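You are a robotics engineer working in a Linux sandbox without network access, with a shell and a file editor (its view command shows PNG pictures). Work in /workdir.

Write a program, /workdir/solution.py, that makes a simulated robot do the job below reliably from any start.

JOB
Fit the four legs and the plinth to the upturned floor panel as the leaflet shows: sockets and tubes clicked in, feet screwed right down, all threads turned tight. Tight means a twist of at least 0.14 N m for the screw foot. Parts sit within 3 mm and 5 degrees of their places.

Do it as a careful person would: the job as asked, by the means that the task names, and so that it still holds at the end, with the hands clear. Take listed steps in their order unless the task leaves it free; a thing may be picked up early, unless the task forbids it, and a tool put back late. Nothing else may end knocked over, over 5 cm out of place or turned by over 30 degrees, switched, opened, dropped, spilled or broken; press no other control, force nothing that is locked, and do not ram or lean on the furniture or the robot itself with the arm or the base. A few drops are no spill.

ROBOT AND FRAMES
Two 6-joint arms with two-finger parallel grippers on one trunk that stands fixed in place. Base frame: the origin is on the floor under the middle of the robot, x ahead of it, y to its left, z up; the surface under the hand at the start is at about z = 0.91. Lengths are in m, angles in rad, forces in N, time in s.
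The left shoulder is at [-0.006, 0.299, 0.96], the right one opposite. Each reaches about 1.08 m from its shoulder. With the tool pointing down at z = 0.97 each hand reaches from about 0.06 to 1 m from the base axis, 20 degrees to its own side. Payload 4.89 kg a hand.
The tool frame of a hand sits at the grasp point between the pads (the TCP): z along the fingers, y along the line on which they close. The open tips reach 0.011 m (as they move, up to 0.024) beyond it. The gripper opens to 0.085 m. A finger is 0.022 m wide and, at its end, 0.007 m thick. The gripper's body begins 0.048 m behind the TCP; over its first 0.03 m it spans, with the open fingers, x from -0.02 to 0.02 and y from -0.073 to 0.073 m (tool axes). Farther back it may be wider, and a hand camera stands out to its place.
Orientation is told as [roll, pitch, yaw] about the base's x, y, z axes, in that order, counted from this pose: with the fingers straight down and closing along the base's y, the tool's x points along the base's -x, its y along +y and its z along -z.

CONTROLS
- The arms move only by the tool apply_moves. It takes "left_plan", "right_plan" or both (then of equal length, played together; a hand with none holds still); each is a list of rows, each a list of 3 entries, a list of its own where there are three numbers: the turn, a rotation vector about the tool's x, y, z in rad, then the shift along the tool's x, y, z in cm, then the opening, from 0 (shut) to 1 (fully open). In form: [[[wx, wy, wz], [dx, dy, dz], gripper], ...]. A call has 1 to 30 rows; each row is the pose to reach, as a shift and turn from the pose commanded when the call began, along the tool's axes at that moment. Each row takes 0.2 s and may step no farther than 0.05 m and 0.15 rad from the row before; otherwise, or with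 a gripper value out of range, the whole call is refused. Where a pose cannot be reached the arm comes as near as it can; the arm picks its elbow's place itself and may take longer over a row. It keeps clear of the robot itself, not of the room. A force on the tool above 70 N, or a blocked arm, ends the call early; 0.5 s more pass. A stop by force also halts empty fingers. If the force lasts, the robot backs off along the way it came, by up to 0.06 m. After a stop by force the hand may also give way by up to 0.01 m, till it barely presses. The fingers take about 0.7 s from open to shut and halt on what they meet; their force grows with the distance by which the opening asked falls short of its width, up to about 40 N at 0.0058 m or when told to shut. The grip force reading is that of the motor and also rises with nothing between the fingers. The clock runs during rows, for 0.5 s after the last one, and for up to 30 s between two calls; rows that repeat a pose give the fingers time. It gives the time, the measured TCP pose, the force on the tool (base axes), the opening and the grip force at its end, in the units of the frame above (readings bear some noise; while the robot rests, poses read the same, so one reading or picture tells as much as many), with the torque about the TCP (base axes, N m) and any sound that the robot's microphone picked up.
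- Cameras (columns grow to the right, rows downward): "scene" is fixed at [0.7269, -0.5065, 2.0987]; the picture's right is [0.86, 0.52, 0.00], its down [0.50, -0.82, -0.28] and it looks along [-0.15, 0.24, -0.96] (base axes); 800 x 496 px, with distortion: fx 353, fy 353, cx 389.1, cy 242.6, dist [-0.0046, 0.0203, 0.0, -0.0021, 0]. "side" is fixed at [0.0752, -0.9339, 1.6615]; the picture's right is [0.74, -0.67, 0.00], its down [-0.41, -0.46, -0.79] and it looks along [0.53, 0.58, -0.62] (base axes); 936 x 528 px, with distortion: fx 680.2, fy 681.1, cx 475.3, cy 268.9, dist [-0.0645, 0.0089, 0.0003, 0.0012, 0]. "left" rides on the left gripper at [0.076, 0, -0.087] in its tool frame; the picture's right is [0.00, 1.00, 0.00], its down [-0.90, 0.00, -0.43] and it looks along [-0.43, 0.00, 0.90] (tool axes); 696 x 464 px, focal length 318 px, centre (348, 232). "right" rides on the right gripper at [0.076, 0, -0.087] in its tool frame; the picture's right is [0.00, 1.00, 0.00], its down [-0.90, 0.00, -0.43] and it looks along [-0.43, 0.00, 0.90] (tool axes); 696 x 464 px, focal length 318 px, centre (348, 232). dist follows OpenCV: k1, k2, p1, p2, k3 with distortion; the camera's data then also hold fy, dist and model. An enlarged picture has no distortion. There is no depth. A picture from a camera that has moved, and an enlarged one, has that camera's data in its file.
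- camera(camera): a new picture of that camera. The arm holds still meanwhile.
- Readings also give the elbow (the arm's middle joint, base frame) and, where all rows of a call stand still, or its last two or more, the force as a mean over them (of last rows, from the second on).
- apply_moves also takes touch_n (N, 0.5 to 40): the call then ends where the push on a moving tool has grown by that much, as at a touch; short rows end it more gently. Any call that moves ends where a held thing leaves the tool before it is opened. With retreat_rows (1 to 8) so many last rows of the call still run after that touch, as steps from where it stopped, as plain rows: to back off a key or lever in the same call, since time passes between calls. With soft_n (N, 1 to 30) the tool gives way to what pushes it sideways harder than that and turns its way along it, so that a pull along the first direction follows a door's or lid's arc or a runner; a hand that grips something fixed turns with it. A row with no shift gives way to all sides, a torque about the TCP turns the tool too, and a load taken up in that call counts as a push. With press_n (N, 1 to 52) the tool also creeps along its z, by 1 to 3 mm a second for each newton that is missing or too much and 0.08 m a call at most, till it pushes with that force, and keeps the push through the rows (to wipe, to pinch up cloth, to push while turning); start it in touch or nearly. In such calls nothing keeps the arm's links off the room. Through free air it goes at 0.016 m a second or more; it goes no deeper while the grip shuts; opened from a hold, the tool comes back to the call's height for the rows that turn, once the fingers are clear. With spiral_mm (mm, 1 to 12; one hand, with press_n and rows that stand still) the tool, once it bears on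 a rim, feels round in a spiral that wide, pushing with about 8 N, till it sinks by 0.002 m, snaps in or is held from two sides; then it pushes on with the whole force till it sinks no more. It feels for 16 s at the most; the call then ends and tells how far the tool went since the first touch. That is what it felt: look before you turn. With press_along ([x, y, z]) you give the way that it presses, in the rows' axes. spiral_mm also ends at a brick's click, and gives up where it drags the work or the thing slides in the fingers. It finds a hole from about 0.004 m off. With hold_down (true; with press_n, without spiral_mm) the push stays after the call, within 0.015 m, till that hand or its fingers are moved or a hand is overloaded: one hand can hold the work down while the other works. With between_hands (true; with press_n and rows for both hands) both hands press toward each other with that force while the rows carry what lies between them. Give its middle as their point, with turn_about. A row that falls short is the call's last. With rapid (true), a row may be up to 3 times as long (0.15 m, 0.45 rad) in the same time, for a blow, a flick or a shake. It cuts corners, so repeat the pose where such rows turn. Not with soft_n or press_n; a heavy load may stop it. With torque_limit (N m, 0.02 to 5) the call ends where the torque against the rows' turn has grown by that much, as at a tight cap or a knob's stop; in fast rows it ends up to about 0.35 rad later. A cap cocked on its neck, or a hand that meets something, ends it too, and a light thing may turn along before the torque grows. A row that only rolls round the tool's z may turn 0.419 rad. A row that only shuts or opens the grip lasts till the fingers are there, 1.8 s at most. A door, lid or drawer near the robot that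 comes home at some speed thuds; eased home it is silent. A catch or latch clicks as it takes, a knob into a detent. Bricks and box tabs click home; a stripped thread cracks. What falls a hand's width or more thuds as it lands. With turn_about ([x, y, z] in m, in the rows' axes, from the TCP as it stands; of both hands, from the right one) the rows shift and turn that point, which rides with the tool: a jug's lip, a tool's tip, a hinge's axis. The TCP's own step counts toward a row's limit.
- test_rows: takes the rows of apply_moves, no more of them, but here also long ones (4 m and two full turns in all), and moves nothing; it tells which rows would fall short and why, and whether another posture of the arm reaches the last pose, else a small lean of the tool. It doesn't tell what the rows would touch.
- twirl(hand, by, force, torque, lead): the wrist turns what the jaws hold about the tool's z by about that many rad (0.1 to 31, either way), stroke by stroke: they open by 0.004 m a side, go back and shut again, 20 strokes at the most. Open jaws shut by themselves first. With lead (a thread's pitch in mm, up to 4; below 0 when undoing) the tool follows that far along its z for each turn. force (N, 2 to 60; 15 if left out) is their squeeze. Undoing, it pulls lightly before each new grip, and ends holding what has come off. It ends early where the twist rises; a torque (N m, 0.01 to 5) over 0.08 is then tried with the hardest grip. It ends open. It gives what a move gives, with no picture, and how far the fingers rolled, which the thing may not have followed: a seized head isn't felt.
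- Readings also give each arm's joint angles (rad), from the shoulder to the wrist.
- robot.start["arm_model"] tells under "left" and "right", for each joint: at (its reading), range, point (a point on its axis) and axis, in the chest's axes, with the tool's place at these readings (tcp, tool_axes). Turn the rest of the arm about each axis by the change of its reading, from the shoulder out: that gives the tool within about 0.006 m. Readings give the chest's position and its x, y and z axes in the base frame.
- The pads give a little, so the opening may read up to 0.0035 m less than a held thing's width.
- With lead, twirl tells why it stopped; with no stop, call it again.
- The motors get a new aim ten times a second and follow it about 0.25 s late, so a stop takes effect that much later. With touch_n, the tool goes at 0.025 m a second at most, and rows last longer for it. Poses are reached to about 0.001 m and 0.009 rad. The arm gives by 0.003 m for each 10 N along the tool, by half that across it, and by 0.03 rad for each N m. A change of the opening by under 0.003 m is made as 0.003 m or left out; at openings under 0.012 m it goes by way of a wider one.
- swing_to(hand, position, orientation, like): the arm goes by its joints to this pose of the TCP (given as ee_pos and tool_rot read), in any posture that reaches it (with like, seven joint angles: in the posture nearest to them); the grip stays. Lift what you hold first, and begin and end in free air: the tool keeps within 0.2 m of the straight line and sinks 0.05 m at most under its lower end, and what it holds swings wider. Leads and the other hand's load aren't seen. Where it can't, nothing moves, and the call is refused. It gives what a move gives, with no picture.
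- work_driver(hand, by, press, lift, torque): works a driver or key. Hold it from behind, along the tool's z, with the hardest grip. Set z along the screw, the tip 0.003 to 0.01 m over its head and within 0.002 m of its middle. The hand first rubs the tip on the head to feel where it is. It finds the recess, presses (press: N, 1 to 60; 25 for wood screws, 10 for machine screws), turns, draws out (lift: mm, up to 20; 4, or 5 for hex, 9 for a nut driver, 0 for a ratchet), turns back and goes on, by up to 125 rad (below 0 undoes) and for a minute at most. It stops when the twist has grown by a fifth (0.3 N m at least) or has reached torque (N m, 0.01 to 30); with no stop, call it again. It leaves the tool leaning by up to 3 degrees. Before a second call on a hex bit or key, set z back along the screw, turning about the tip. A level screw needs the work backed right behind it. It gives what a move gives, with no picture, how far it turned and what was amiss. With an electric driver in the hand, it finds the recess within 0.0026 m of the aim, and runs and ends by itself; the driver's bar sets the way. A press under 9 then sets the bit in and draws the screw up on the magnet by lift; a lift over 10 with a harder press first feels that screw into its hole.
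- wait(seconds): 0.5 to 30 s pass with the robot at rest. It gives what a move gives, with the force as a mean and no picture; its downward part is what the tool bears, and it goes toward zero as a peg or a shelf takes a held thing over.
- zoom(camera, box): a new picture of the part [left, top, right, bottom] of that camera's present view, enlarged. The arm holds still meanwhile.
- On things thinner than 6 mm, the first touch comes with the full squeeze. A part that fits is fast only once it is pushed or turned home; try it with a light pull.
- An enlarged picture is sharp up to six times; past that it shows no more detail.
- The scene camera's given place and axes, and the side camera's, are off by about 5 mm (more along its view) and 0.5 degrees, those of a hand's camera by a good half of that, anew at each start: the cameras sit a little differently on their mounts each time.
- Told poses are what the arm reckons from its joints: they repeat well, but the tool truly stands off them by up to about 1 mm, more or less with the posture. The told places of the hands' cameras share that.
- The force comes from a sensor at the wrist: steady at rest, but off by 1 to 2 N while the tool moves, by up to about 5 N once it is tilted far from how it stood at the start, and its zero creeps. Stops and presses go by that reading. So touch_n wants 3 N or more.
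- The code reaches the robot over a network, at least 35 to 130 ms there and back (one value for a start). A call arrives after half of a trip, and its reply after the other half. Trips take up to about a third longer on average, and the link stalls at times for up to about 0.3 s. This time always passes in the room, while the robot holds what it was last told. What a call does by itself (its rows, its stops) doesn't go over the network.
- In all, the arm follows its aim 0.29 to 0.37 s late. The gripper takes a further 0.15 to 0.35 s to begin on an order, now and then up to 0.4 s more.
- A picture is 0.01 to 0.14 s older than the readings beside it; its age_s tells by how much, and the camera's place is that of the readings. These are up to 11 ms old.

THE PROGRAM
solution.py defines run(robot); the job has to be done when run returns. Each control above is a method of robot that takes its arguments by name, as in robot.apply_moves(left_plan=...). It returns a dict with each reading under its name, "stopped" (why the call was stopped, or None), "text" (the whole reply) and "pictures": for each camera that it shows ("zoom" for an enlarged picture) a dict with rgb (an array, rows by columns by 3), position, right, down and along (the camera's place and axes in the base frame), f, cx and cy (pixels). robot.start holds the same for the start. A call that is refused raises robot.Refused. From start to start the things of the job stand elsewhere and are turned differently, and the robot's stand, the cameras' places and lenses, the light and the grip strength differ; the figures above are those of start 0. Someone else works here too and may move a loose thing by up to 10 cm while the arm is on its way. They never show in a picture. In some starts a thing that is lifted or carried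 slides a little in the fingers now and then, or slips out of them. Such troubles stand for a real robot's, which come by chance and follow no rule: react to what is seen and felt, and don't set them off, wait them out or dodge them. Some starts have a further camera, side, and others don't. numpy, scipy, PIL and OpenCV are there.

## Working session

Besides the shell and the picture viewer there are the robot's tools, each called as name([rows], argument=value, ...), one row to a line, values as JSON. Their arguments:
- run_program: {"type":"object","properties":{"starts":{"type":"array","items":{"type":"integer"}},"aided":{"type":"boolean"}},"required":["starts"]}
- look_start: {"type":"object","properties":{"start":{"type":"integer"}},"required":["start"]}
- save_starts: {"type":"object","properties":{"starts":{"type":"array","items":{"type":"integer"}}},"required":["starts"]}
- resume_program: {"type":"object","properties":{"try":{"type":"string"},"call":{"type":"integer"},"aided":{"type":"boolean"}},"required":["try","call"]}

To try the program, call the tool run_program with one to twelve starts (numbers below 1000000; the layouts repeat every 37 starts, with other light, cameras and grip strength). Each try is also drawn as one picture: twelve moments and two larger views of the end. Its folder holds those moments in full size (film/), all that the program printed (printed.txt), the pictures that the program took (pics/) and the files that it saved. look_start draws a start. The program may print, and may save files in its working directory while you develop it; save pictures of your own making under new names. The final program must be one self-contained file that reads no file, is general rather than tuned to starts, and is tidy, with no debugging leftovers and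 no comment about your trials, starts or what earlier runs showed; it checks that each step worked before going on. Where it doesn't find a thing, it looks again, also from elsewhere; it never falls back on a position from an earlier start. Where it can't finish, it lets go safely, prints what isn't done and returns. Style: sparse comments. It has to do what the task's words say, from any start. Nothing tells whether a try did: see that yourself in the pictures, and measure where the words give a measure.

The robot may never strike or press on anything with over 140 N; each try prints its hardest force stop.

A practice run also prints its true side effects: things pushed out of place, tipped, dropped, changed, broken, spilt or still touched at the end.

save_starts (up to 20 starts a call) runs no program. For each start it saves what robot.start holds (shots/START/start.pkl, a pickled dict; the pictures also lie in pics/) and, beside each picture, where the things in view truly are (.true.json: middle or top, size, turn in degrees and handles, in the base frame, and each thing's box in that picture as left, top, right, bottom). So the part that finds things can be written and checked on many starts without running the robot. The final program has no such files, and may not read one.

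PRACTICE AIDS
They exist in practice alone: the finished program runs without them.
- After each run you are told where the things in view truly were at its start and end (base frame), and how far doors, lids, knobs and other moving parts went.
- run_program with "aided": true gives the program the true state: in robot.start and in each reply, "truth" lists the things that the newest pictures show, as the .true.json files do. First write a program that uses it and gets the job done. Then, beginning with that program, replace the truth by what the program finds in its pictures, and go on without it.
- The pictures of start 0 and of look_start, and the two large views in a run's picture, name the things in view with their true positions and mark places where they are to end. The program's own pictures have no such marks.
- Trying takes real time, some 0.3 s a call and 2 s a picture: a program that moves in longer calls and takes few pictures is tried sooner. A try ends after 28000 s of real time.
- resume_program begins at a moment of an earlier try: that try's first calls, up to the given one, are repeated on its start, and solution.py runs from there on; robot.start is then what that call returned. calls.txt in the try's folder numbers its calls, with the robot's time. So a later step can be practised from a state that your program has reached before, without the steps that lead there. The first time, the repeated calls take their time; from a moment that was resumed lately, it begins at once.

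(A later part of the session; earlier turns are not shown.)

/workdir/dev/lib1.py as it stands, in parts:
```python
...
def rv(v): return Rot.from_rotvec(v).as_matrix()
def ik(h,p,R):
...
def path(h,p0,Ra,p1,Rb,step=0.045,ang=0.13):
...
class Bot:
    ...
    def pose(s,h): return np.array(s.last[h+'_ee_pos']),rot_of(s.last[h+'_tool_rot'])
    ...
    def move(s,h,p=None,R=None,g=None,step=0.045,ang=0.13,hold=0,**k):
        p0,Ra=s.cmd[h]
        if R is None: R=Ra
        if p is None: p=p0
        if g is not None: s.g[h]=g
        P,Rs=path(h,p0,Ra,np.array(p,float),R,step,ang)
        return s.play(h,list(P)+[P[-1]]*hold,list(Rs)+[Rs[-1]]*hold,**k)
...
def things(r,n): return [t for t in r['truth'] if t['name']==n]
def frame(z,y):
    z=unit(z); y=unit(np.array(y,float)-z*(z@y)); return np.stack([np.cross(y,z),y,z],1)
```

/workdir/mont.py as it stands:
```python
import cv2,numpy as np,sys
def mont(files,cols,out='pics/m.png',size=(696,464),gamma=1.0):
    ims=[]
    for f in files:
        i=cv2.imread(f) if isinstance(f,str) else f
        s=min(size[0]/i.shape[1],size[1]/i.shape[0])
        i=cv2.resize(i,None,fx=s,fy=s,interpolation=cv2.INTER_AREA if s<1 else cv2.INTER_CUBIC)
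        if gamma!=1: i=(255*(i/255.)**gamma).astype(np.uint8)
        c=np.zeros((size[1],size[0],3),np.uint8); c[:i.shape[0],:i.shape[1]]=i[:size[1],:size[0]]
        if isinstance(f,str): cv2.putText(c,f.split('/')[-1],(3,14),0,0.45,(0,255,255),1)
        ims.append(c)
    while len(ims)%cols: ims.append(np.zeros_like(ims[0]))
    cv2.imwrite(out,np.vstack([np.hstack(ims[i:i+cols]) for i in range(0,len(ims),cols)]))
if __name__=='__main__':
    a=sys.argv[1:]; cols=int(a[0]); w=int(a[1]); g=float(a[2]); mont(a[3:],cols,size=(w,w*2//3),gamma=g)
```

run_program(starts=[2,11,9,0], aided=true)

```text
start 2: the program ran to its end; ended at 31 s after 24 calls; force stops 0; side effects: legs plinth is still touched; picture: runs/012_start2/film.png
truly, at the start (base frame, m): unit floor panel middle [0.739, -0.05, 0.928], turned -90.0 degrees; plinth board middle [0.967, -0.037, 0.991], turned -90.0 degrees; leg socket middle [0.708, 0.21, 0.941], turned 66.0 degrees; leg socket middle [0.59, 0.312, 0.941], turned -36.0 degrees; leg socket middle [0.59, -0.286, 0.941], turned 174.0 degrees; leg socket middle [0.591, -0.458, 0.931], turned 63.0 degrees; leg tube middle [0.812, 0.195, 0.976], turned -152.0 degrees; leg tube middle [0.792, 0.274, 0.935], turned -35.0 degrees; leg tube middle [0.784, -0.299, 0.935], turned 27.0 degrees; leg tube middle [0.762, -0.434, 0.935], turned 56.0 degrees; screw foot middle [0.919, 0.228, 0.935], turned 133.0 degrees; screw foot middle [0.799, 0.364, 0.935], turned -92.0 degrees; screw foot middle [0.862, -0.31, 0.945], turned -90.0 degrees; screw foot middle [0.84, -0.475, 0.929], turned 170.0 degrees; leg parts board middle [0.739, -0.05, 0.925], turned -90.0 degrees
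truly, at the end (base frame, m): unit floor panel middle [0.739, -0.05, 0.928], turned -90.0 degrees; plinth board middle [0.705, -0.071, 1.124], turned -108.0 degrees; leg socket middle [0.708, 0.21, 0.941], turned 66.0 degrees; leg socket middle [0.59, 0.312, 0.941], turned -36.0 degrees; leg socket middle [0.59, -0.286, 0.941], turned 174.0 degrees; leg socket middle [0.591, -0.458, 0.931], turned 63.0 degrees; leg tube middle [0.812, 0.195, 0.976], turned -152.0 degrees; leg tube middle [0.792, 0.274, 0.935], turned -36.0 degrees; leg tube middle [0.784, -0.299, 0.935], turned 27.0 degrees; leg tube middle [0.762, -0.434, 0.935], turned 9.0 degrees; screw foot middle [0.919, 0.228, 0.935], turned 133.0 degrees; screw foot middle [0.799, 0.364, 0.935], turned -92.0 degrees; screw foot middle [0.862, -0.31, 0.945], turned -90.0 degrees; screw foot middle [0.84, -0.475, 0.929], turned 170.0 degrees; leg parts board middle [0.739, -0.05, 0.925], turned -90.0 degrees; plinth stand middle [1.019, -0.042, 0.929], turned -106.0 degrees
right 26 40 [ 0.99260932 -0.037       1.0745    ] 0.02365418194646364 62.336469237056306 (array([0.12998911, 1.10610858, 0.3850855 , 2.12831935, 1.0285792 ,
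       2.05127324]), np.float64(0.8019273888897385))
at t 17.3 [0.9926, -0.0376, 1.0744] [0.454, 0.695, -1.571] F [-4.5, -0.1, 3.8] T [-0.28, -0.23, -0.41] gap 0.0511 0.0 []
shut t 19.1 [0.9914, -0.0376, 1.0755] [0.447, 0.691, -1.557] F [-5.0, -0.3, 6.6] T [-0.41, 0.0, 0.13] gap 0.0221 46.9 []
   truth [('plinth board', [0.967, -0.036, 0.991], -91.0, 2), ('plinth stand', [0.982, -0.037, 0.929], -91.0, 0)]
up t 20.8 [0.9924, -0.0384, 1.0854] [0.443, 0.693, -1.569] F [-4.2, -1.7, 0.1] T [-0.31, 0.05, -0.14] gap 0.0175 47.2 []
   truth [('plinth board', [0.982, -0.032, 0.994], -102.0, 13), ('plinth stand', [1.008, -0.038, 0.937], -102.0, 8)]
up t 23.4 [0.992, -0.0376, 1.1095] [0.454, 0.696, -1.572] F [-4.6, 0.3, -2.7] T [-0.24, -0.1, -0.45] gap 0.0163 46.7 []
   truth [('plinth board', [0.988, -0.032, 1.016], -106.0, 17), ('plinth stand', [1.019, -0.042, 0.929], -106.0, 0)]
up t 25.5 [0.8928, -0.0378, 1.1241] [0.456, 0.696, -1.573] F [-4.4, 0.2, -2.7] T [-0.22, -0.06, -0.41] gap 0.0163 47.0 []
   truth [('plinth board', [0.888, -0.032, 1.03], -106.0, 17), ('plinth stand', [1.019, -0.042, 0.929], -106.0, 0)]
up t 27.8 [0.7494, -0.0372, 1.2009] [0.024, 0.057, -1.876] F [-0.2, 0.3, -5.2] T [0.26, -0.09, -0.01] gap 0.0161 46.9 ['right hand out of reach, approached as far as the arm can: row 7 (row 7: joint 3 at its end (1 is at the shoulder); short by 0.011 m and 0.052 rad)']
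   truth [('plinth board', [0.705, -0.072, 1.125], -109.0, 34), ('plinth stand', [1.019, -0.042, 0.929], -106.0, 0)]
end t 30.9 [0.7497, -0.0374, 1.2005] [0.024, 0.057, -1.876] F [-0.2, 0.2, -5.8] T [0.25, -0.1, -0.01] gap 0.0161 46.9 []

start 11: the program ran to its end; ended at 32 s after 24 calls; force stops 0; side effects: none; picture: runs/012_start11/film.png
truly, at the start (base frame, m): unit floor panel middle [0.794, -0.053, 0.928], turned -90.0 degrees; plinth board middle [1.02, -0.05, 0.991], turned -90.0 degrees; leg socket middle [0.746, 0.186, 0.941], turned -99.0 degrees; leg socket middle [0.619, 0.33, 0.932], turned -58.0 degrees; leg socket middle [0.654, -0.315, 0.941], turned -43.0 degrees; leg socket middle [0.637, -0.42, 0.94], turned 146.0 degrees; leg tube middle [0.83, 0.228, 0.935], turned 36.0 degrees; leg tube middle [0.806, 0.335, 0.935], turned -51.0 degrees; leg tube middle [0.795, -0.279, 0.935], turned -5.0 degrees; leg tube middle [0.846, -0.384, 0.935], turned 14.0 degrees; screw foot middle [1.029, 0.227, 0.935], turned -13.0 degrees; screw foot middle [0.934, 0.36, 0.935], turned -179.0 degrees; screw foot middle [0.916, -0.313, 0.945], turned -90.0 degrees; screw foot middle [0.884, -0.465, 0.935], turned 61.0 degrees; leg parts board middle [0.794, -0.053, 0.925], turned -90.0 degrees
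truly, at the end (base frame, m): unit floor panel middle [0.793, -0.053, 0.928], turned -90.0 degrees; plinth board middle [0.927, -0.039, 0.977], turned -103.0 degrees; leg socket middle [0.746, 0.186, 0.941], turned -99.0 degrees; leg socket middle [0.619, 0.33, 0.932], turned -58.0 degrees; leg socket middle [0.654, -0.315, 0.941], turned -43.0 degrees; leg socket middle [0.637, -0.42, 0.94], turned 146.0 degrees; leg tube middle [0.83, 0.228, 0.935], turned 36.0 degrees; leg tube middle [0.806, 0.335, 0.935], turned 90.0 degrees; leg tube middle [0.795, -0.279, 0.935], turned -60.0 degrees; leg tube middle [0.846, -0.384, 0.935], turned -19.0 degrees; screw foot middle [1.029, 0.227, 0.935], turned -13.0 degrees; screw foot middle [0.934, 0.36, 0.935], turned -179.0 degrees; screw foot middle [0.916, -0.313, 0.945], turned -90.0 degrees; screw foot middle [0.884, -0.465, 0.935], turned 61.0 degrees; leg parts board middle [0.794, -0.053, 0.925], turned -90.0 degrees; plinth stand middle [1.017, -0.039, 0.929], turned -90.0 degrees
right 42 40 [ 1.04212478 -0.05        1.0665    ] 0.0344365791042287 66.65619030665556 (array([0.14407897, 1.1918907 , 0.35806571, 2.45894733, 1.18460785,
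       2.18300698]), np.float64(0.8039628604027961))
at t 16.8 [1.0418, -0.05, 1.066] [0.731, 0.698, -1.571] F [-0.4, -1.0, 1.8] T [0.0, 0.14, 0.05] gap 0.0511 0.0 []
shut t 19.1 [1.0402, -0.0505, 1.0702] [0.722, 0.691, -1.551] F [-1.9, -2.2, 8.4] T [-0.23, 0.48, 0.75] gap 0.0289 42.1 []
   truth [('plinth board', [1.02, -0.049, 0.991], -91.0, 1), ('plinth stand', [1.034, -0.05, 0.929], -90.0, 0)]
up t 21.4 [1.0414, -0.0509, 1.0775] [0.729, 0.696, -1.566] F [-1.6, -3.6, 1.5] T [-0.06, 0.33, 0.35] gap 0.0215 43.9 []
   truth [('plinth board', [1.023, -0.049, 0.991], -91.0, 0), ('plinth stand', [1.037, -0.05, 0.929], -91.0, 0)]
up t 23.4 [1.0419, -0.0499, 1.0988] [0.722, 0.695, -1.574] F [-0.3, -0.9, -5.2] T [0.03, 0.37, 0.04] gap 0.0175 45.9 []
   truth [('plinth board', [1.036, -0.047, 1.005], -102.0, 11), ('plinth stand', [1.06, -0.055, 0.93], -102.0, 0)]
up t 25.6 [0.9419, -0.0499, 1.1168] [0.735, 0.7, -1.567] F [-0.3, -1.1, 1.6] T [0.04, 0.14, 0.07] gap 0.0059 1.5 ['stopped in row 6 (right hand): the held thing left the tool; the commanded pose is now the measured one']
   truth [('plinth board', [0.927, -0.039, 0.977], -103.0, 50), ('plinth stand', [1.017, -0.039, 0.929], -90.0, 0)]
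up t 28.0 [0.8255, -0.05, 1.1791] [0.091, 0.192, -2.07] F [-0.2, -0.4, 0.3] T [0.05, 0.0, 0.01] gap 0.0 34.3 ['right hand out of reach, approached as far as the arm can: row 8 (row 8: joint 3 at its end (1 is at the shoulder); short by 0.017 m and 0.105 rad)']
   truth [('plinth board', [0.927, -0.039, 0.977], -103.0, 50), ('plinth stand', [1.017, -0.039, 0.929], -90.0, 0)]
end t 31.3 [0.8255, -0.0504, 1.1787] [0.091, 0.192, -2.07] F [0.1, -0.1, 0.3] T [0.02, 0.0, -0.01] gap 0.0 35.0 []

start 9: the program ran to its end; ended at 28 s after 24 calls; force stops 0; side effects: legs plinth is still touched; picture: runs/012_start9/film.png
truly, at the start (base frame, m): unit floor panel middle [0.639, -0.1, 0.928], turned -90.0 degrees; plinth board middle [0.889, -0.06, 0.991], turned -88.0 degrees; leg socket middle [0.481, 0.179, 0.94], turned -41.0 degrees; leg socket middle [0.507, 0.315, 0.931], turned -44.0 degrees; leg socket middle [0.475, -0.36, 0.94], turned -136.0 degrees; leg socket middle [0.533, -0.514, 0.931], turned -128.0 degrees; leg tube middle [0.605, 0.166, 0.935], turned 56.0 degrees; leg tube middle [0.7, 0.241, 0.935], turned -51.0 degrees; leg tube middle [0.608, -0.423, 0.976], turned -48.0 degrees; leg tube middle [0.643, -0.503, 0.934], turned -90.0 degrees; screw foot middle [0.676, 0.13, 0.944], turned -44.0 degrees; screw foot middle [0.629, 0.242, 0.944], turned 98.0 degrees; screw foot middle [0.761, -0.36, 0.945], turned -90.0 degrees; screw foot middle [0.681, -0.414, 0.944], turned 108.0 degrees; leg parts board middle [0.639, -0.1, 0.925], turned -90.0 degrees
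truly, at the end (base frame, m): unit floor panel middle [0.639, -0.1, 0.928], turned -90.0 degrees; plinth board middle [0.598, -0.113, 1.131], turned -93.0 degrees; leg socket middle [0.481, 0.179, 0.94], turned -41.0 degrees; leg socket middle [0.475, -0.36, 0.94], turned -136.0 degrees; leg socket middle [0.533, -0.514, 0.931], turned -128.0 degrees; leg tube middle [0.605, 0.166, 0.935], turned 56.0 degrees; leg tube middle [0.7, 0.241, 0.935], turned -51.0 degrees; leg tube middle [0.608, -0.423, 0.976], turned -48.0 degrees; leg tube middle [0.643, -0.503, 0.934], turned -90.0 degrees; screw foot middle [0.676, 0.13, 0.944], turned -44.0 degrees; screw foot middle [0.761, -0.36, 0.945], turned -90.0 degrees; screw foot middle [0.681, -0.414, 0.944], turned 108.0 degrees; leg parts board middle [0.639, -0.1, 0.925], turned -90.0 degrees; plinth stand middle [0.908, -0.059, 0.929], turned -91.0 degrees
right 8 40 [ 0.919976   -0.05891829  1.079     ] 0.017843613177931275 42.98709413119978 (array([0.08571733, 1.01363481, 0.41428306, 1.65003473, 0.89099041,
       1.751329  ]), np.float64(0.7995636280027347))
at t 14.2 [0.9145, -0.0624, 1.0788] [0.157, 0.691, -1.513] F [-1.7, 0.7, 0.5] T [-0.16, -0.23, -0.17] gap 0.0512 0.1 []
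shut t 16.1 [0.9139, -0.0625, 1.079] [0.155, 0.689, -1.504] F [-1.6, 0.7, 2.3] T [-0.24, -0.19, 0.13] gap 0.0168 39.6 []
   truth [('plinth board', [0.886, -0.06, 0.99], -88.0, 2), ('plinth stand', [0.902, -0.059, 0.929], -88.0, 0)]
up t 17.8 [0.914, -0.0625, 1.0899] [0.154, 0.689, -1.515] F [-1.4, 1.6, -6.3] T [-0.24, -0.1, -0.14] gap 0.0163 39.4 []
   truth [('plinth board', [0.889, -0.058, 1.0], -91.0, 5), ('plinth stand', [0.908, -0.059, 0.929], -91.0, 0)]
up t 19.8 [0.9143, -0.0623, 1.1134] [0.155, 0.689, -1.515] F [-1.0, 0.9, -5.6] T [-0.21, -0.12, -0.12] gap 0.0163 40.4 []
   truth [('plinth board', [0.89, -0.058, 1.023], -91.0, 5), ('plinth stand', [0.908, -0.059, 0.929], -91.0, 0)]
up t 21.9 [0.8138, -0.0671, 1.1267] [0.154, 0.689, -1.515] F [-1.0, 1.1, -5.4] T [-0.25, -0.1, -0.13] gap 0.016 39.8 []
   truth [('plinth board', [0.789, -0.062, 1.037], -91.0, 5), ('plinth stand', [0.908, -0.059, 0.929], -91.0, 0)]
up t 24.1 [0.6323, -0.0648, 1.2049] [0.014, 0.003, -1.618] F [0.4, -0.1, -5.4] T [0.31, 0.07, -0.01] gap 0.016 40.0 []
   truth [('plinth board', [0.597, -0.113, 1.131], -93.0, 36), ('plinth stand', [0.908, -0.059, 0.929], -91.0, 0)]
end t 27.4 [0.6325, -0.0651, 1.2056] [0.011, -0.005, -1.611] F [0.2, -0.1, -5.9] T [0.32, 0.02, -0.01] gap 0.016 39.8 []

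start 0: the program ran to its end; ended at 29 s after 24 calls; force stops 0; side effects: legs plinth is still touched; picture: runs/012_start0/film.png
truly, at the start (base frame, m): unit floor panel middle [0.574, -0.046, 0.928], turned -90.0 degrees; plinth board middle [0.852, -0.024, 0.991], turned -83.0 degrees; leg socket middle [0.483, 0.204, 0.947], turned -89.0 degrees; leg socket middle [0.422, 0.283, 0.94], turned -174.0 degrees; leg socket middle [0.42, -0.301, 0.938], turned -134.0 degrees; leg socket middle [0.442, -0.398, 0.941], turned -26.0 degrees; leg tube middle [0.569, 0.225, 0.935], turned 151.0 degrees; leg tube middle [0.639, 0.259, 0.935], turned 155.0 degrees; leg tube middle [0.572, -0.301, 0.935], turned -167.0 degrees; leg tube middle [0.555, -0.418, 0.935], turned -170.0 degrees; screw foot middle [0.513, 0.356, 0.935], turned -39.0 degrees; screw foot middle [0.743, 0.335, 0.944], turned 172.0 degrees; screw foot middle [0.656, -0.305, 0.944], turned 72.0 degrees; screw foot middle [0.66, -0.431, 0.944], turned 165.0 degrees; leg parts board middle [0.583, -0.055, 0.925], turned -89.0 degrees
truly, at the end (base frame, m): unit floor panel middle [0.574, -0.046, 0.928], turned -90.0 degrees; plinth board middle [0.536, 0.02, 1.131], turned -83.0 degrees; leg socket middle [0.483, 0.204, 0.947], turned -89.0 degrees; leg socket middle [0.422, 0.283, 0.94], turned -174.0 degrees; leg socket middle [0.42, -0.301, 0.938], turned -134.0 degrees; leg socket middle [0.442, -0.398, 0.941], turned -26.0 degrees; leg tube middle [0.569, 0.225, 0.935], turned 151.0 degrees; leg tube middle [0.639, 0.259, 0.935], turned 155.0 degrees; leg tube middle [0.572, -0.301, 0.935], turned -167.0 degrees; leg tube middle [0.555, -0.418, 0.935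], turned -170.0 degrees; screw foot middle [0.513, 0.356, 0.935], turned -39.0 degrees; screw foot middle [0.743, 0.335, 0.944], turned 172.0 degrees; screw foot middle [0.656, -0.305, 0.944], turned 72.0 degrees; screw foot middle [0.66, -0.431, 0.944], turned 165.0 degrees; leg parts board middle [0.583, -0.055, 0.925], turned -89.0 degrees; plinth stand middle [0.865, -0.022, 0.929], turned -83.0 degrees
left 0 40 [ 0.8852503  -0.01991738  1.08      ] 0.016000000000000004 38.67344937613533 (array([0.18302986, 1.00878541, 0.42264097, 1.67841654, 0.91084067,
       1.96097491]), np.float64(0.798855654401546))
at t 15.2 [0.8851, -0.0192, 1.0802] [-0.004, 0.7, 1.693] F [0.0, 0.8, -0.1] T [-0.08, -0.02, 0.03] gap 0.0511 0.0 []
shut t 16.7 [0.885, -0.0192, 1.0804] [-0.006, 0.7, 1.693] F [-0.2, 0.9, -0.1] T [-0.04, -0.03, 0.05] gap 0.0159 40.0 []
   truth [('plinth board', [0.852, -0.024, 0.992], -83.0, 0), ('plinth stand', [0.865, -0.022, 0.929], -83.0, 0)]
up t 18.4 [0.8859, -0.0192, 1.0921] [-0.004, 0.7, 1.693] F [0.4, 0.5, -7.0] T [-0.11, -0.01, -0.03] gap 0.0159 40.1 []
   truth [('plinth board', [0.853, -0.024, 1.003], -83.0, 0), ('plinth stand', [0.865, -0.022, 0.929], -83.0, 0)]
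up t 20.6 [0.8857, -0.0196, 1.1155] [-0.004, 0.7, 1.693] F [-0.1, 0.7, -7.0] T [-0.12, -0.04, 0.02] gap 0.0159 40.1 []
   truth [('plinth board', [0.852, -0.024, 1.027], -83.0, 0), ('plinth stand', [0.865, -0.022, 0.929], -83.0, 0)]
up t 22.7 [0.7862, -0.0315, 1.1301] [-0.004, 0.7, 1.693] F [0.5, 0.5, -6.3] T [-0.02, 0.04, -0.04] gap 0.0159 39.7 []
   truth [('plinth board', [0.753, -0.036, 1.042], -83.0, 0), ('plinth stand', [0.865, -0.022, 0.929], -83.0, 0)]
up t 25.1 [0.5744, -0.0198, 1.2106] [-0.004, 0.01, 1.696] F [0.7, -0.1, -6.5] T [-0.25, 0.08, 0.0] gap 0.0159 40.2 []
   truth [('plinth board', [0.535, 0.026, 1.136], -83.0, 33), ('plinth stand', [0.865, -0.022, 0.929], -83.0, 0)]
end t 28.6 [0.5745, -0.0194, 1.2106] [0.004, 0.002, 1.697] F [0.6, 0.7, -6.5] T [-0.36, 0.07, 0.01] gap 0.0159 39.4 []
```

```bash
cd /workdir
ls runs/012_start0/pics | grep png | tr '\n' ' '; python3 mont.py 2 900 0.7 runs/012_start0/pics/*zoom.png runs/012_start9/pics/*zoom.png runs/012_start2/pics/*zoom.png $(ls runs/012_start0/pics/*right.png | tail -1)
```

```text
000_left.png 000_right.png 000_scene.png 000_side.png 003_right.png 004_zoom.png 012_scene.png 013_left.png 015_scene.png 017_scene.png 018_side.png 020_scene.png 022_scene.png 024_right.png 025_side.png 026_left.png 
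```

View /workdir/pics/m.png

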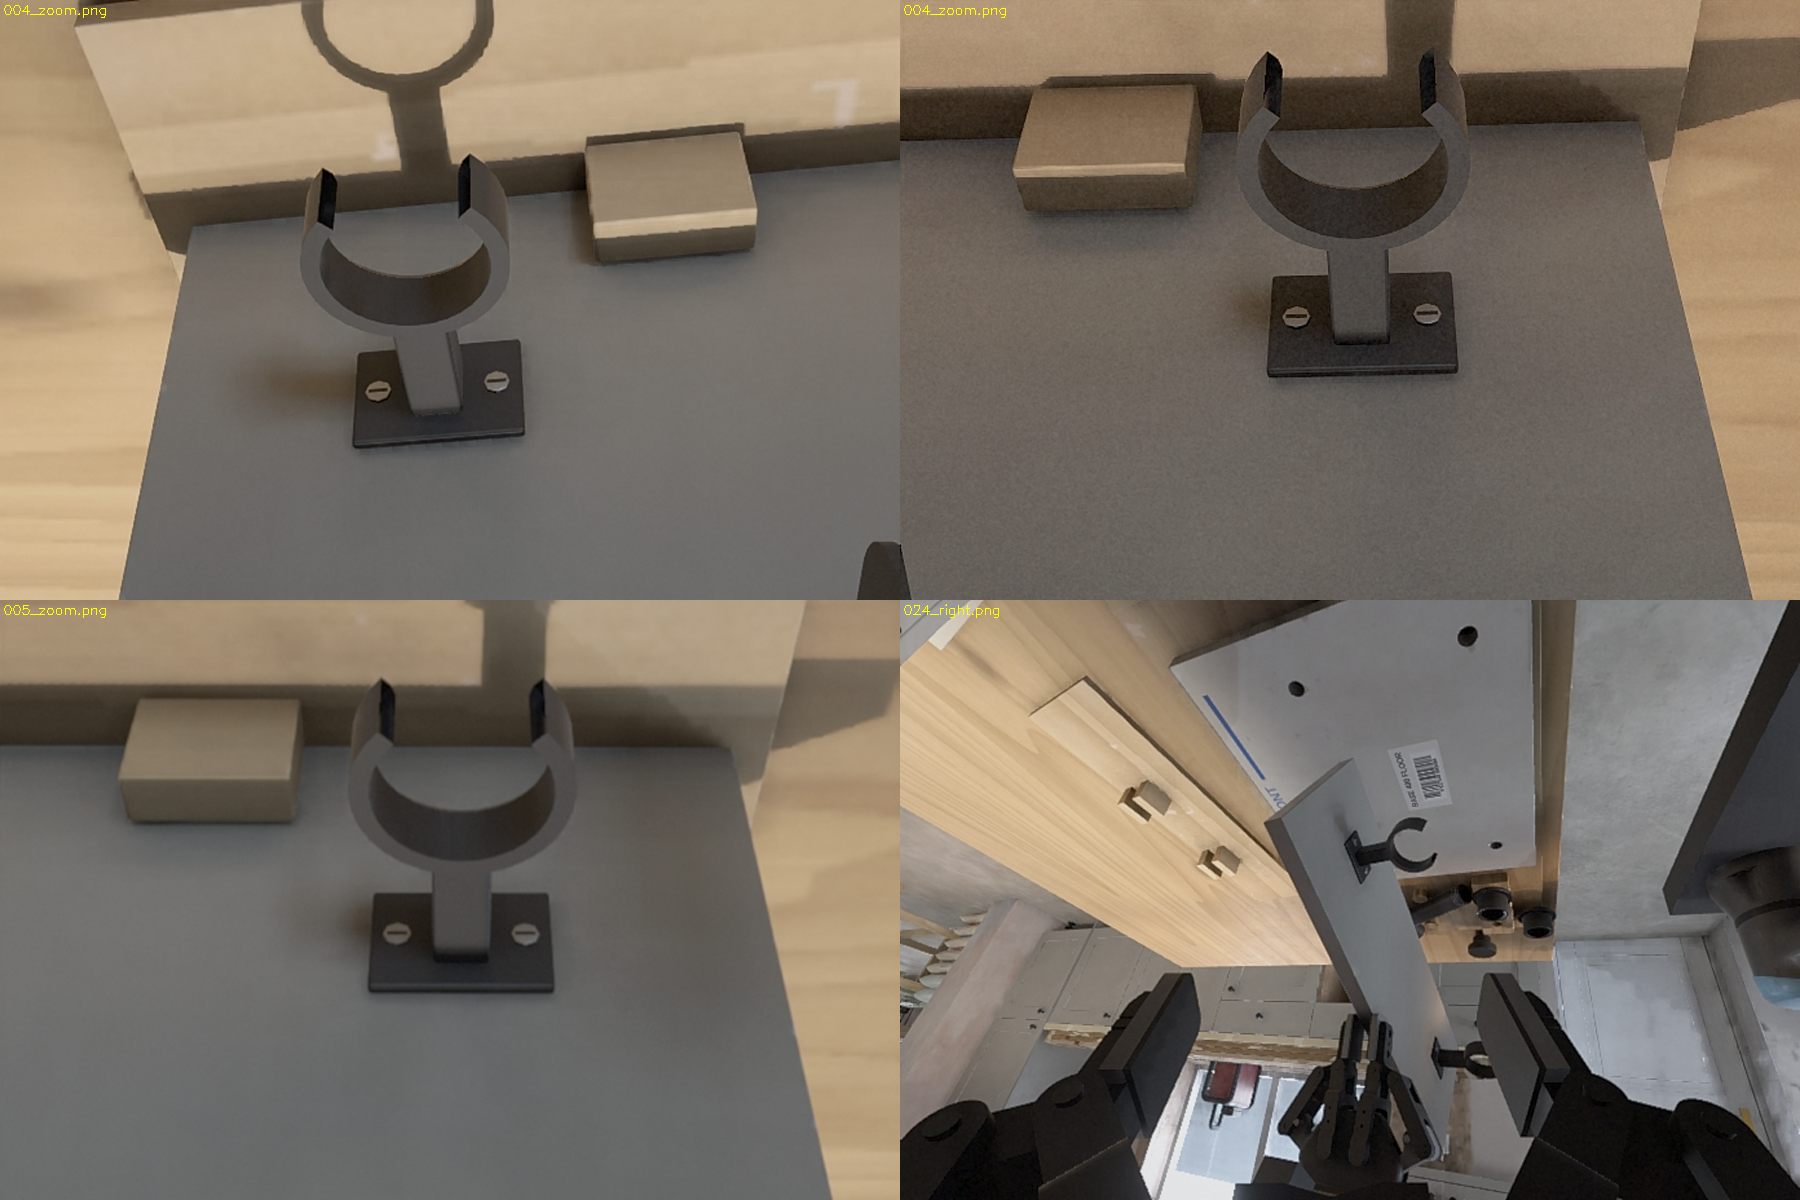

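```bash
cd /workdir; cat > t_tmp.py <<'EOF'
import json,numpy as np
from scipy.optimize import least_squares
np.set_printoptions(precision=4,suppress=True)
k=696/900
def cam(f):
    j=json.load(open(f)); j=j.get('camera',j); return j
D={'runs/012_start2/pics/005_zoom.json':(dict(c=[0.967,-0.037],yaw=-90),dict(pl=[(373,294),(550,294),(369,389),(553,389)],bot=[(100,144),(600,146)],side=[(731,148),(831,598)],out=[(349,190),(577,190),(461,270),(375,141),(548,138)],inn=[(369,190),(555,190),(461,251),(393,143),(531,141)],innb=[(461,212)],tipb=[(382,79),(543,79)],stem=[(434,360),(489,360)])),
'runs/012_start9/pics/004_zoom.json':(dict(c=[0.889,-0.06],yaw=-88),dict(pl=[(373,276),(552,272),(368,374),(558,370)],bot=[(50,140),(600,125)],side=[(740,122),(852,598)],out=[(338,170),(571,168),(457,256),(365,108),(538,104)],inn=[(358,170),(548,168),(457,238),(379,116),(522,112)],innb=[(457,188)],tipb=[(368,52),(531,48)],stem=[(433,343),(489,342)]))}
for f,(t,P) in D.items():
    j=cam(f); 
    if 'position' not in j: print(j)
    p=np.array(j['position']); R=np.stack([j['right'],j['down'],j['along']],1); F=j.get('f',j.get('fx'))
    y=np.radians(t['yaw']); L=np.array([np.cos(y),np.sin(y),0]); N=np.cross([0,0,1],L); o=np.r_[t['c'],0.919]+0.0255*N
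    B=np.stack([N,L,[0,0,1]],1)
    def hit(u,ax,v):
        d=B.T@R@np.array([(u[0]*k-j['cx'])/F,(u[1]*k-j['cy'])/F,1]); q=B.T@(p-o); return q+d*(v-q[ax])/d[ax]
    print(f)
    for n in ('bot','side'): print(n,[hit(u,0,0) for u in P[n]])
    pl=np.array([hit(u,0,-0.003) for u in P['pl']]); print('plate',pl); st=np.array([hit(u,0,-0.003) for u in P['stem']]); print('stem',st)
    zc=pl[:,2].mean()
    for h in (0.008,0.009,0.01):
        for n in ('out','inn'):
            Q=np.array([hit(u,2,zc+h) for u in P[n]])[:,:2]; r=least_squares(lambda x:np.linalg.norm(Q-x[:2],axis=1)-x[2],np.r_[Q.mean(0),0.02]); print(h,n,r.x,Q[3:].tolist() if 0 else '')
        q=hit(P['inn'][2],2,zc+h); print('  inner bottom',hit(P['innb'][0],0,q[0]),q); q=hit(P['out'][3],2,zc+h); print('  tip',q,hit(P['tipb'][0],0,q[0]))
EOF
python3 t_tmp.py
```

```text
runs/012_start2/pics/005_zoom.json
bot [array([-0.    , -0.0347, -0.003 ]), array([ 0.   , -0.166, -0.002])]
side [array([ 0.    , -0.2002, -0.0011]), array([ 0.    , -0.2001,  0.1309])]
plate [[-0.003  -0.1091  0.0539]
 [-0.003  -0.1499  0.054 ]
 [-0.003  -0.1095  0.0819]
 [-0.003  -0.1492  0.082 ]]
stem [[-0.003  -0.1234  0.0738]
 [-0.003  -0.1355  0.0738]]
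0.008 out [-0.054  -0.1298  0.0209] 
0.008 inn [-0.0555 -0.1296  0.017 ] 
  inner bottom [-0.0389 -0.1294  0.0647] [-0.0389 -0.1294  0.076 ]
  tip [-0.067  -0.1139  0.076 ] [-0.067  -0.1144  0.0578]
0.009 out [-0.0549 -0.1298  0.0207] 
0.009 inn [-0.0565 -0.1296  0.0169] 
  inner bottom [-0.0399 -0.1294  0.0658] [-0.0399 -0.1294  0.077 ]
  tip [-0.0678 -0.1139  0.077 ] [-0.0678 -0.1145  0.0589]
0.01 out [-0.0558 -0.1298  0.0206] 
0.01 inn [-0.0574 -0.1296  0.0168] 
  inner bottom [-0.0409 -0.1294  0.0669] [-0.0409 -0.1294  0.078 ]
  tip [-0.0686 -0.114   0.078 ] [-0.0686 -0.1146  0.06  ]
runs/012_start9/pics/004_zoom.json
bot [array([-0.    , -0.0218, -0.0034]), array([ 0.    , -0.1658, -0.0038])]
side [array([-0.    , -0.202 , -0.0036]), array([ 0.    , -0.202 ,  0.1347])]
plate [[-0.003  -0.1097  0.0519]
 [-0.003  -0.1506  0.052 ]
 [-0.003  -0.11    0.0811]
 [-0.003  -0.1505  0.0811]]
stem [[-0.003  -0.1238  0.0727]
 [-0.003  -0.136   0.0727]]
0.008 out [-0.0533 -0.1303  0.0218] 
0.008 inn [-0.0544 -0.1301  0.0179] 
  inner bottom [-0.0363 -0.1301  0.0598] [-0.0363 -0.1302  0.0745]
  tip [-0.0689 -0.115   0.0745] [-0.0689 -0.1147  0.0579]
0.009 out [-0.0541 -0.1303  0.0217] 
0.009 inn [-0.0553 -0.1301  0.0178] 
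  inner bottom [-0.0373 -0.1302  0.0609] [-0.0373 -0.1302  0.0755]
  tip [-0.0697 -0.1151  0.0755] [-0.0697 -0.1148  0.0589]
0.01 out [-0.055  -0.1304  0.0216] 
0.01 inn [-0.0561 -0.1302  0.0177] 
  inner bottom [-0.0383 -0.1302  0.062 ] [-0.0383 -0.1303  0.0765]
  tip [-0.0705 -0.1152  0.0765] [-0.0705 -0.1149  0.06  ]
```

```bash
cd /workdir
cat > dev/e10.py <<'EOF'
def both(b,T,n=None,step=0.04,g=None,**k):
    pl={}; paths={}
    for h in T: b.cmd[h]=b.pose(h) if not getattr(b,'keep',0) else b.cmd[h]
    n=n or max(len(path(h,*b.cmd[h],*T[h],step=step)[0]) for h in T)
    for h in T:
        p0,Ra=b.cmd[h]; p1,Rb=T[h]; w=Rot.from_matrix(Ra.T@Rb).as_rotvec()
        if g is not None: b.g[h]=g
        pl[h+'_plan']=[[(w*t).tolist(),(100*t*Ra.T@(p1-p0)).tolist(),b.g[h]] for t in np.arange(1,n+1)/n]
        b.cmd[h]=T[h]
    b.last=b.r.apply_moves(**pl,**k)
def run(robot):
    b=Bot(robot)
    pl=things(robot.start,'plinth board')[0]; pa=things(robot.start,'unit floor panel')[0]
    def tr():
        r=robot.camera(camera='scene')
        print('   truth',[(t['name'],t['centre'],t['yaw'],t['tilt']) for t in r['truth'] if 'plinth' in t['name']])
    def show(t): b.show(t,'left'); b.show(t,'right')
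    y=np.radians(pl['yaw']); L=np.array([np.cos(y),np.sin(y),0]); N=np.cross(EZ,L)
    c=np.array(pl['centre'])+(0.0255-0.054)*N; c[2]=0.919+0.0705
    l=np.radians(45); z=np.sin(l)*N-np.cos(l)*EZ; R=frame(z,L)
    P={'left':c-0.13*L-0.004*z,'right':c+0.13*L-0.004*z}
    print(R,[ik(h,P[h],R) for h in P])
    for h in P:
        b.move(h,P[h]-0.08*z+0.05*EZ,R,g=0.75); b.cmd[h]=b.pose(h)
    both(b,{h:(P[h]-0.05*z,R) for h in P}); robot.camera(camera='left')
    both(b,{h:(P[h],R) for h in P},touch_n=6); show('at'); b.keep=1
    both(b,{h:(P[h],R) for h in P},g=0); show('shut'); tr()
    both(b,{h:(P[h]+0.04*EZ,R) for h in P},step=0.008); show('up'); tr()
    both(b,{h:(P[h]+0.09*EZ,R) for h in P},step=0.02)
    G={h:np.array([pa['centre'][0]+0.045,pa['centre'][1]+s*0.13,1.08])-0.004*z for h,s in (('left',1),('right',-1))}
    both(b,{h:(G[h],rv(EZ*(-np.pi/2-y))@R) for h in P},step=0.02); show('over'); tr()
    robot.wait(seconds=20); tr(); robot.camera(camera='left'); robot.camera(camera='right'); robot.camera(camera='side')
EOF
cat dev/lib1.py dev/e10.py > solution.py
```

```text
(no output)
```

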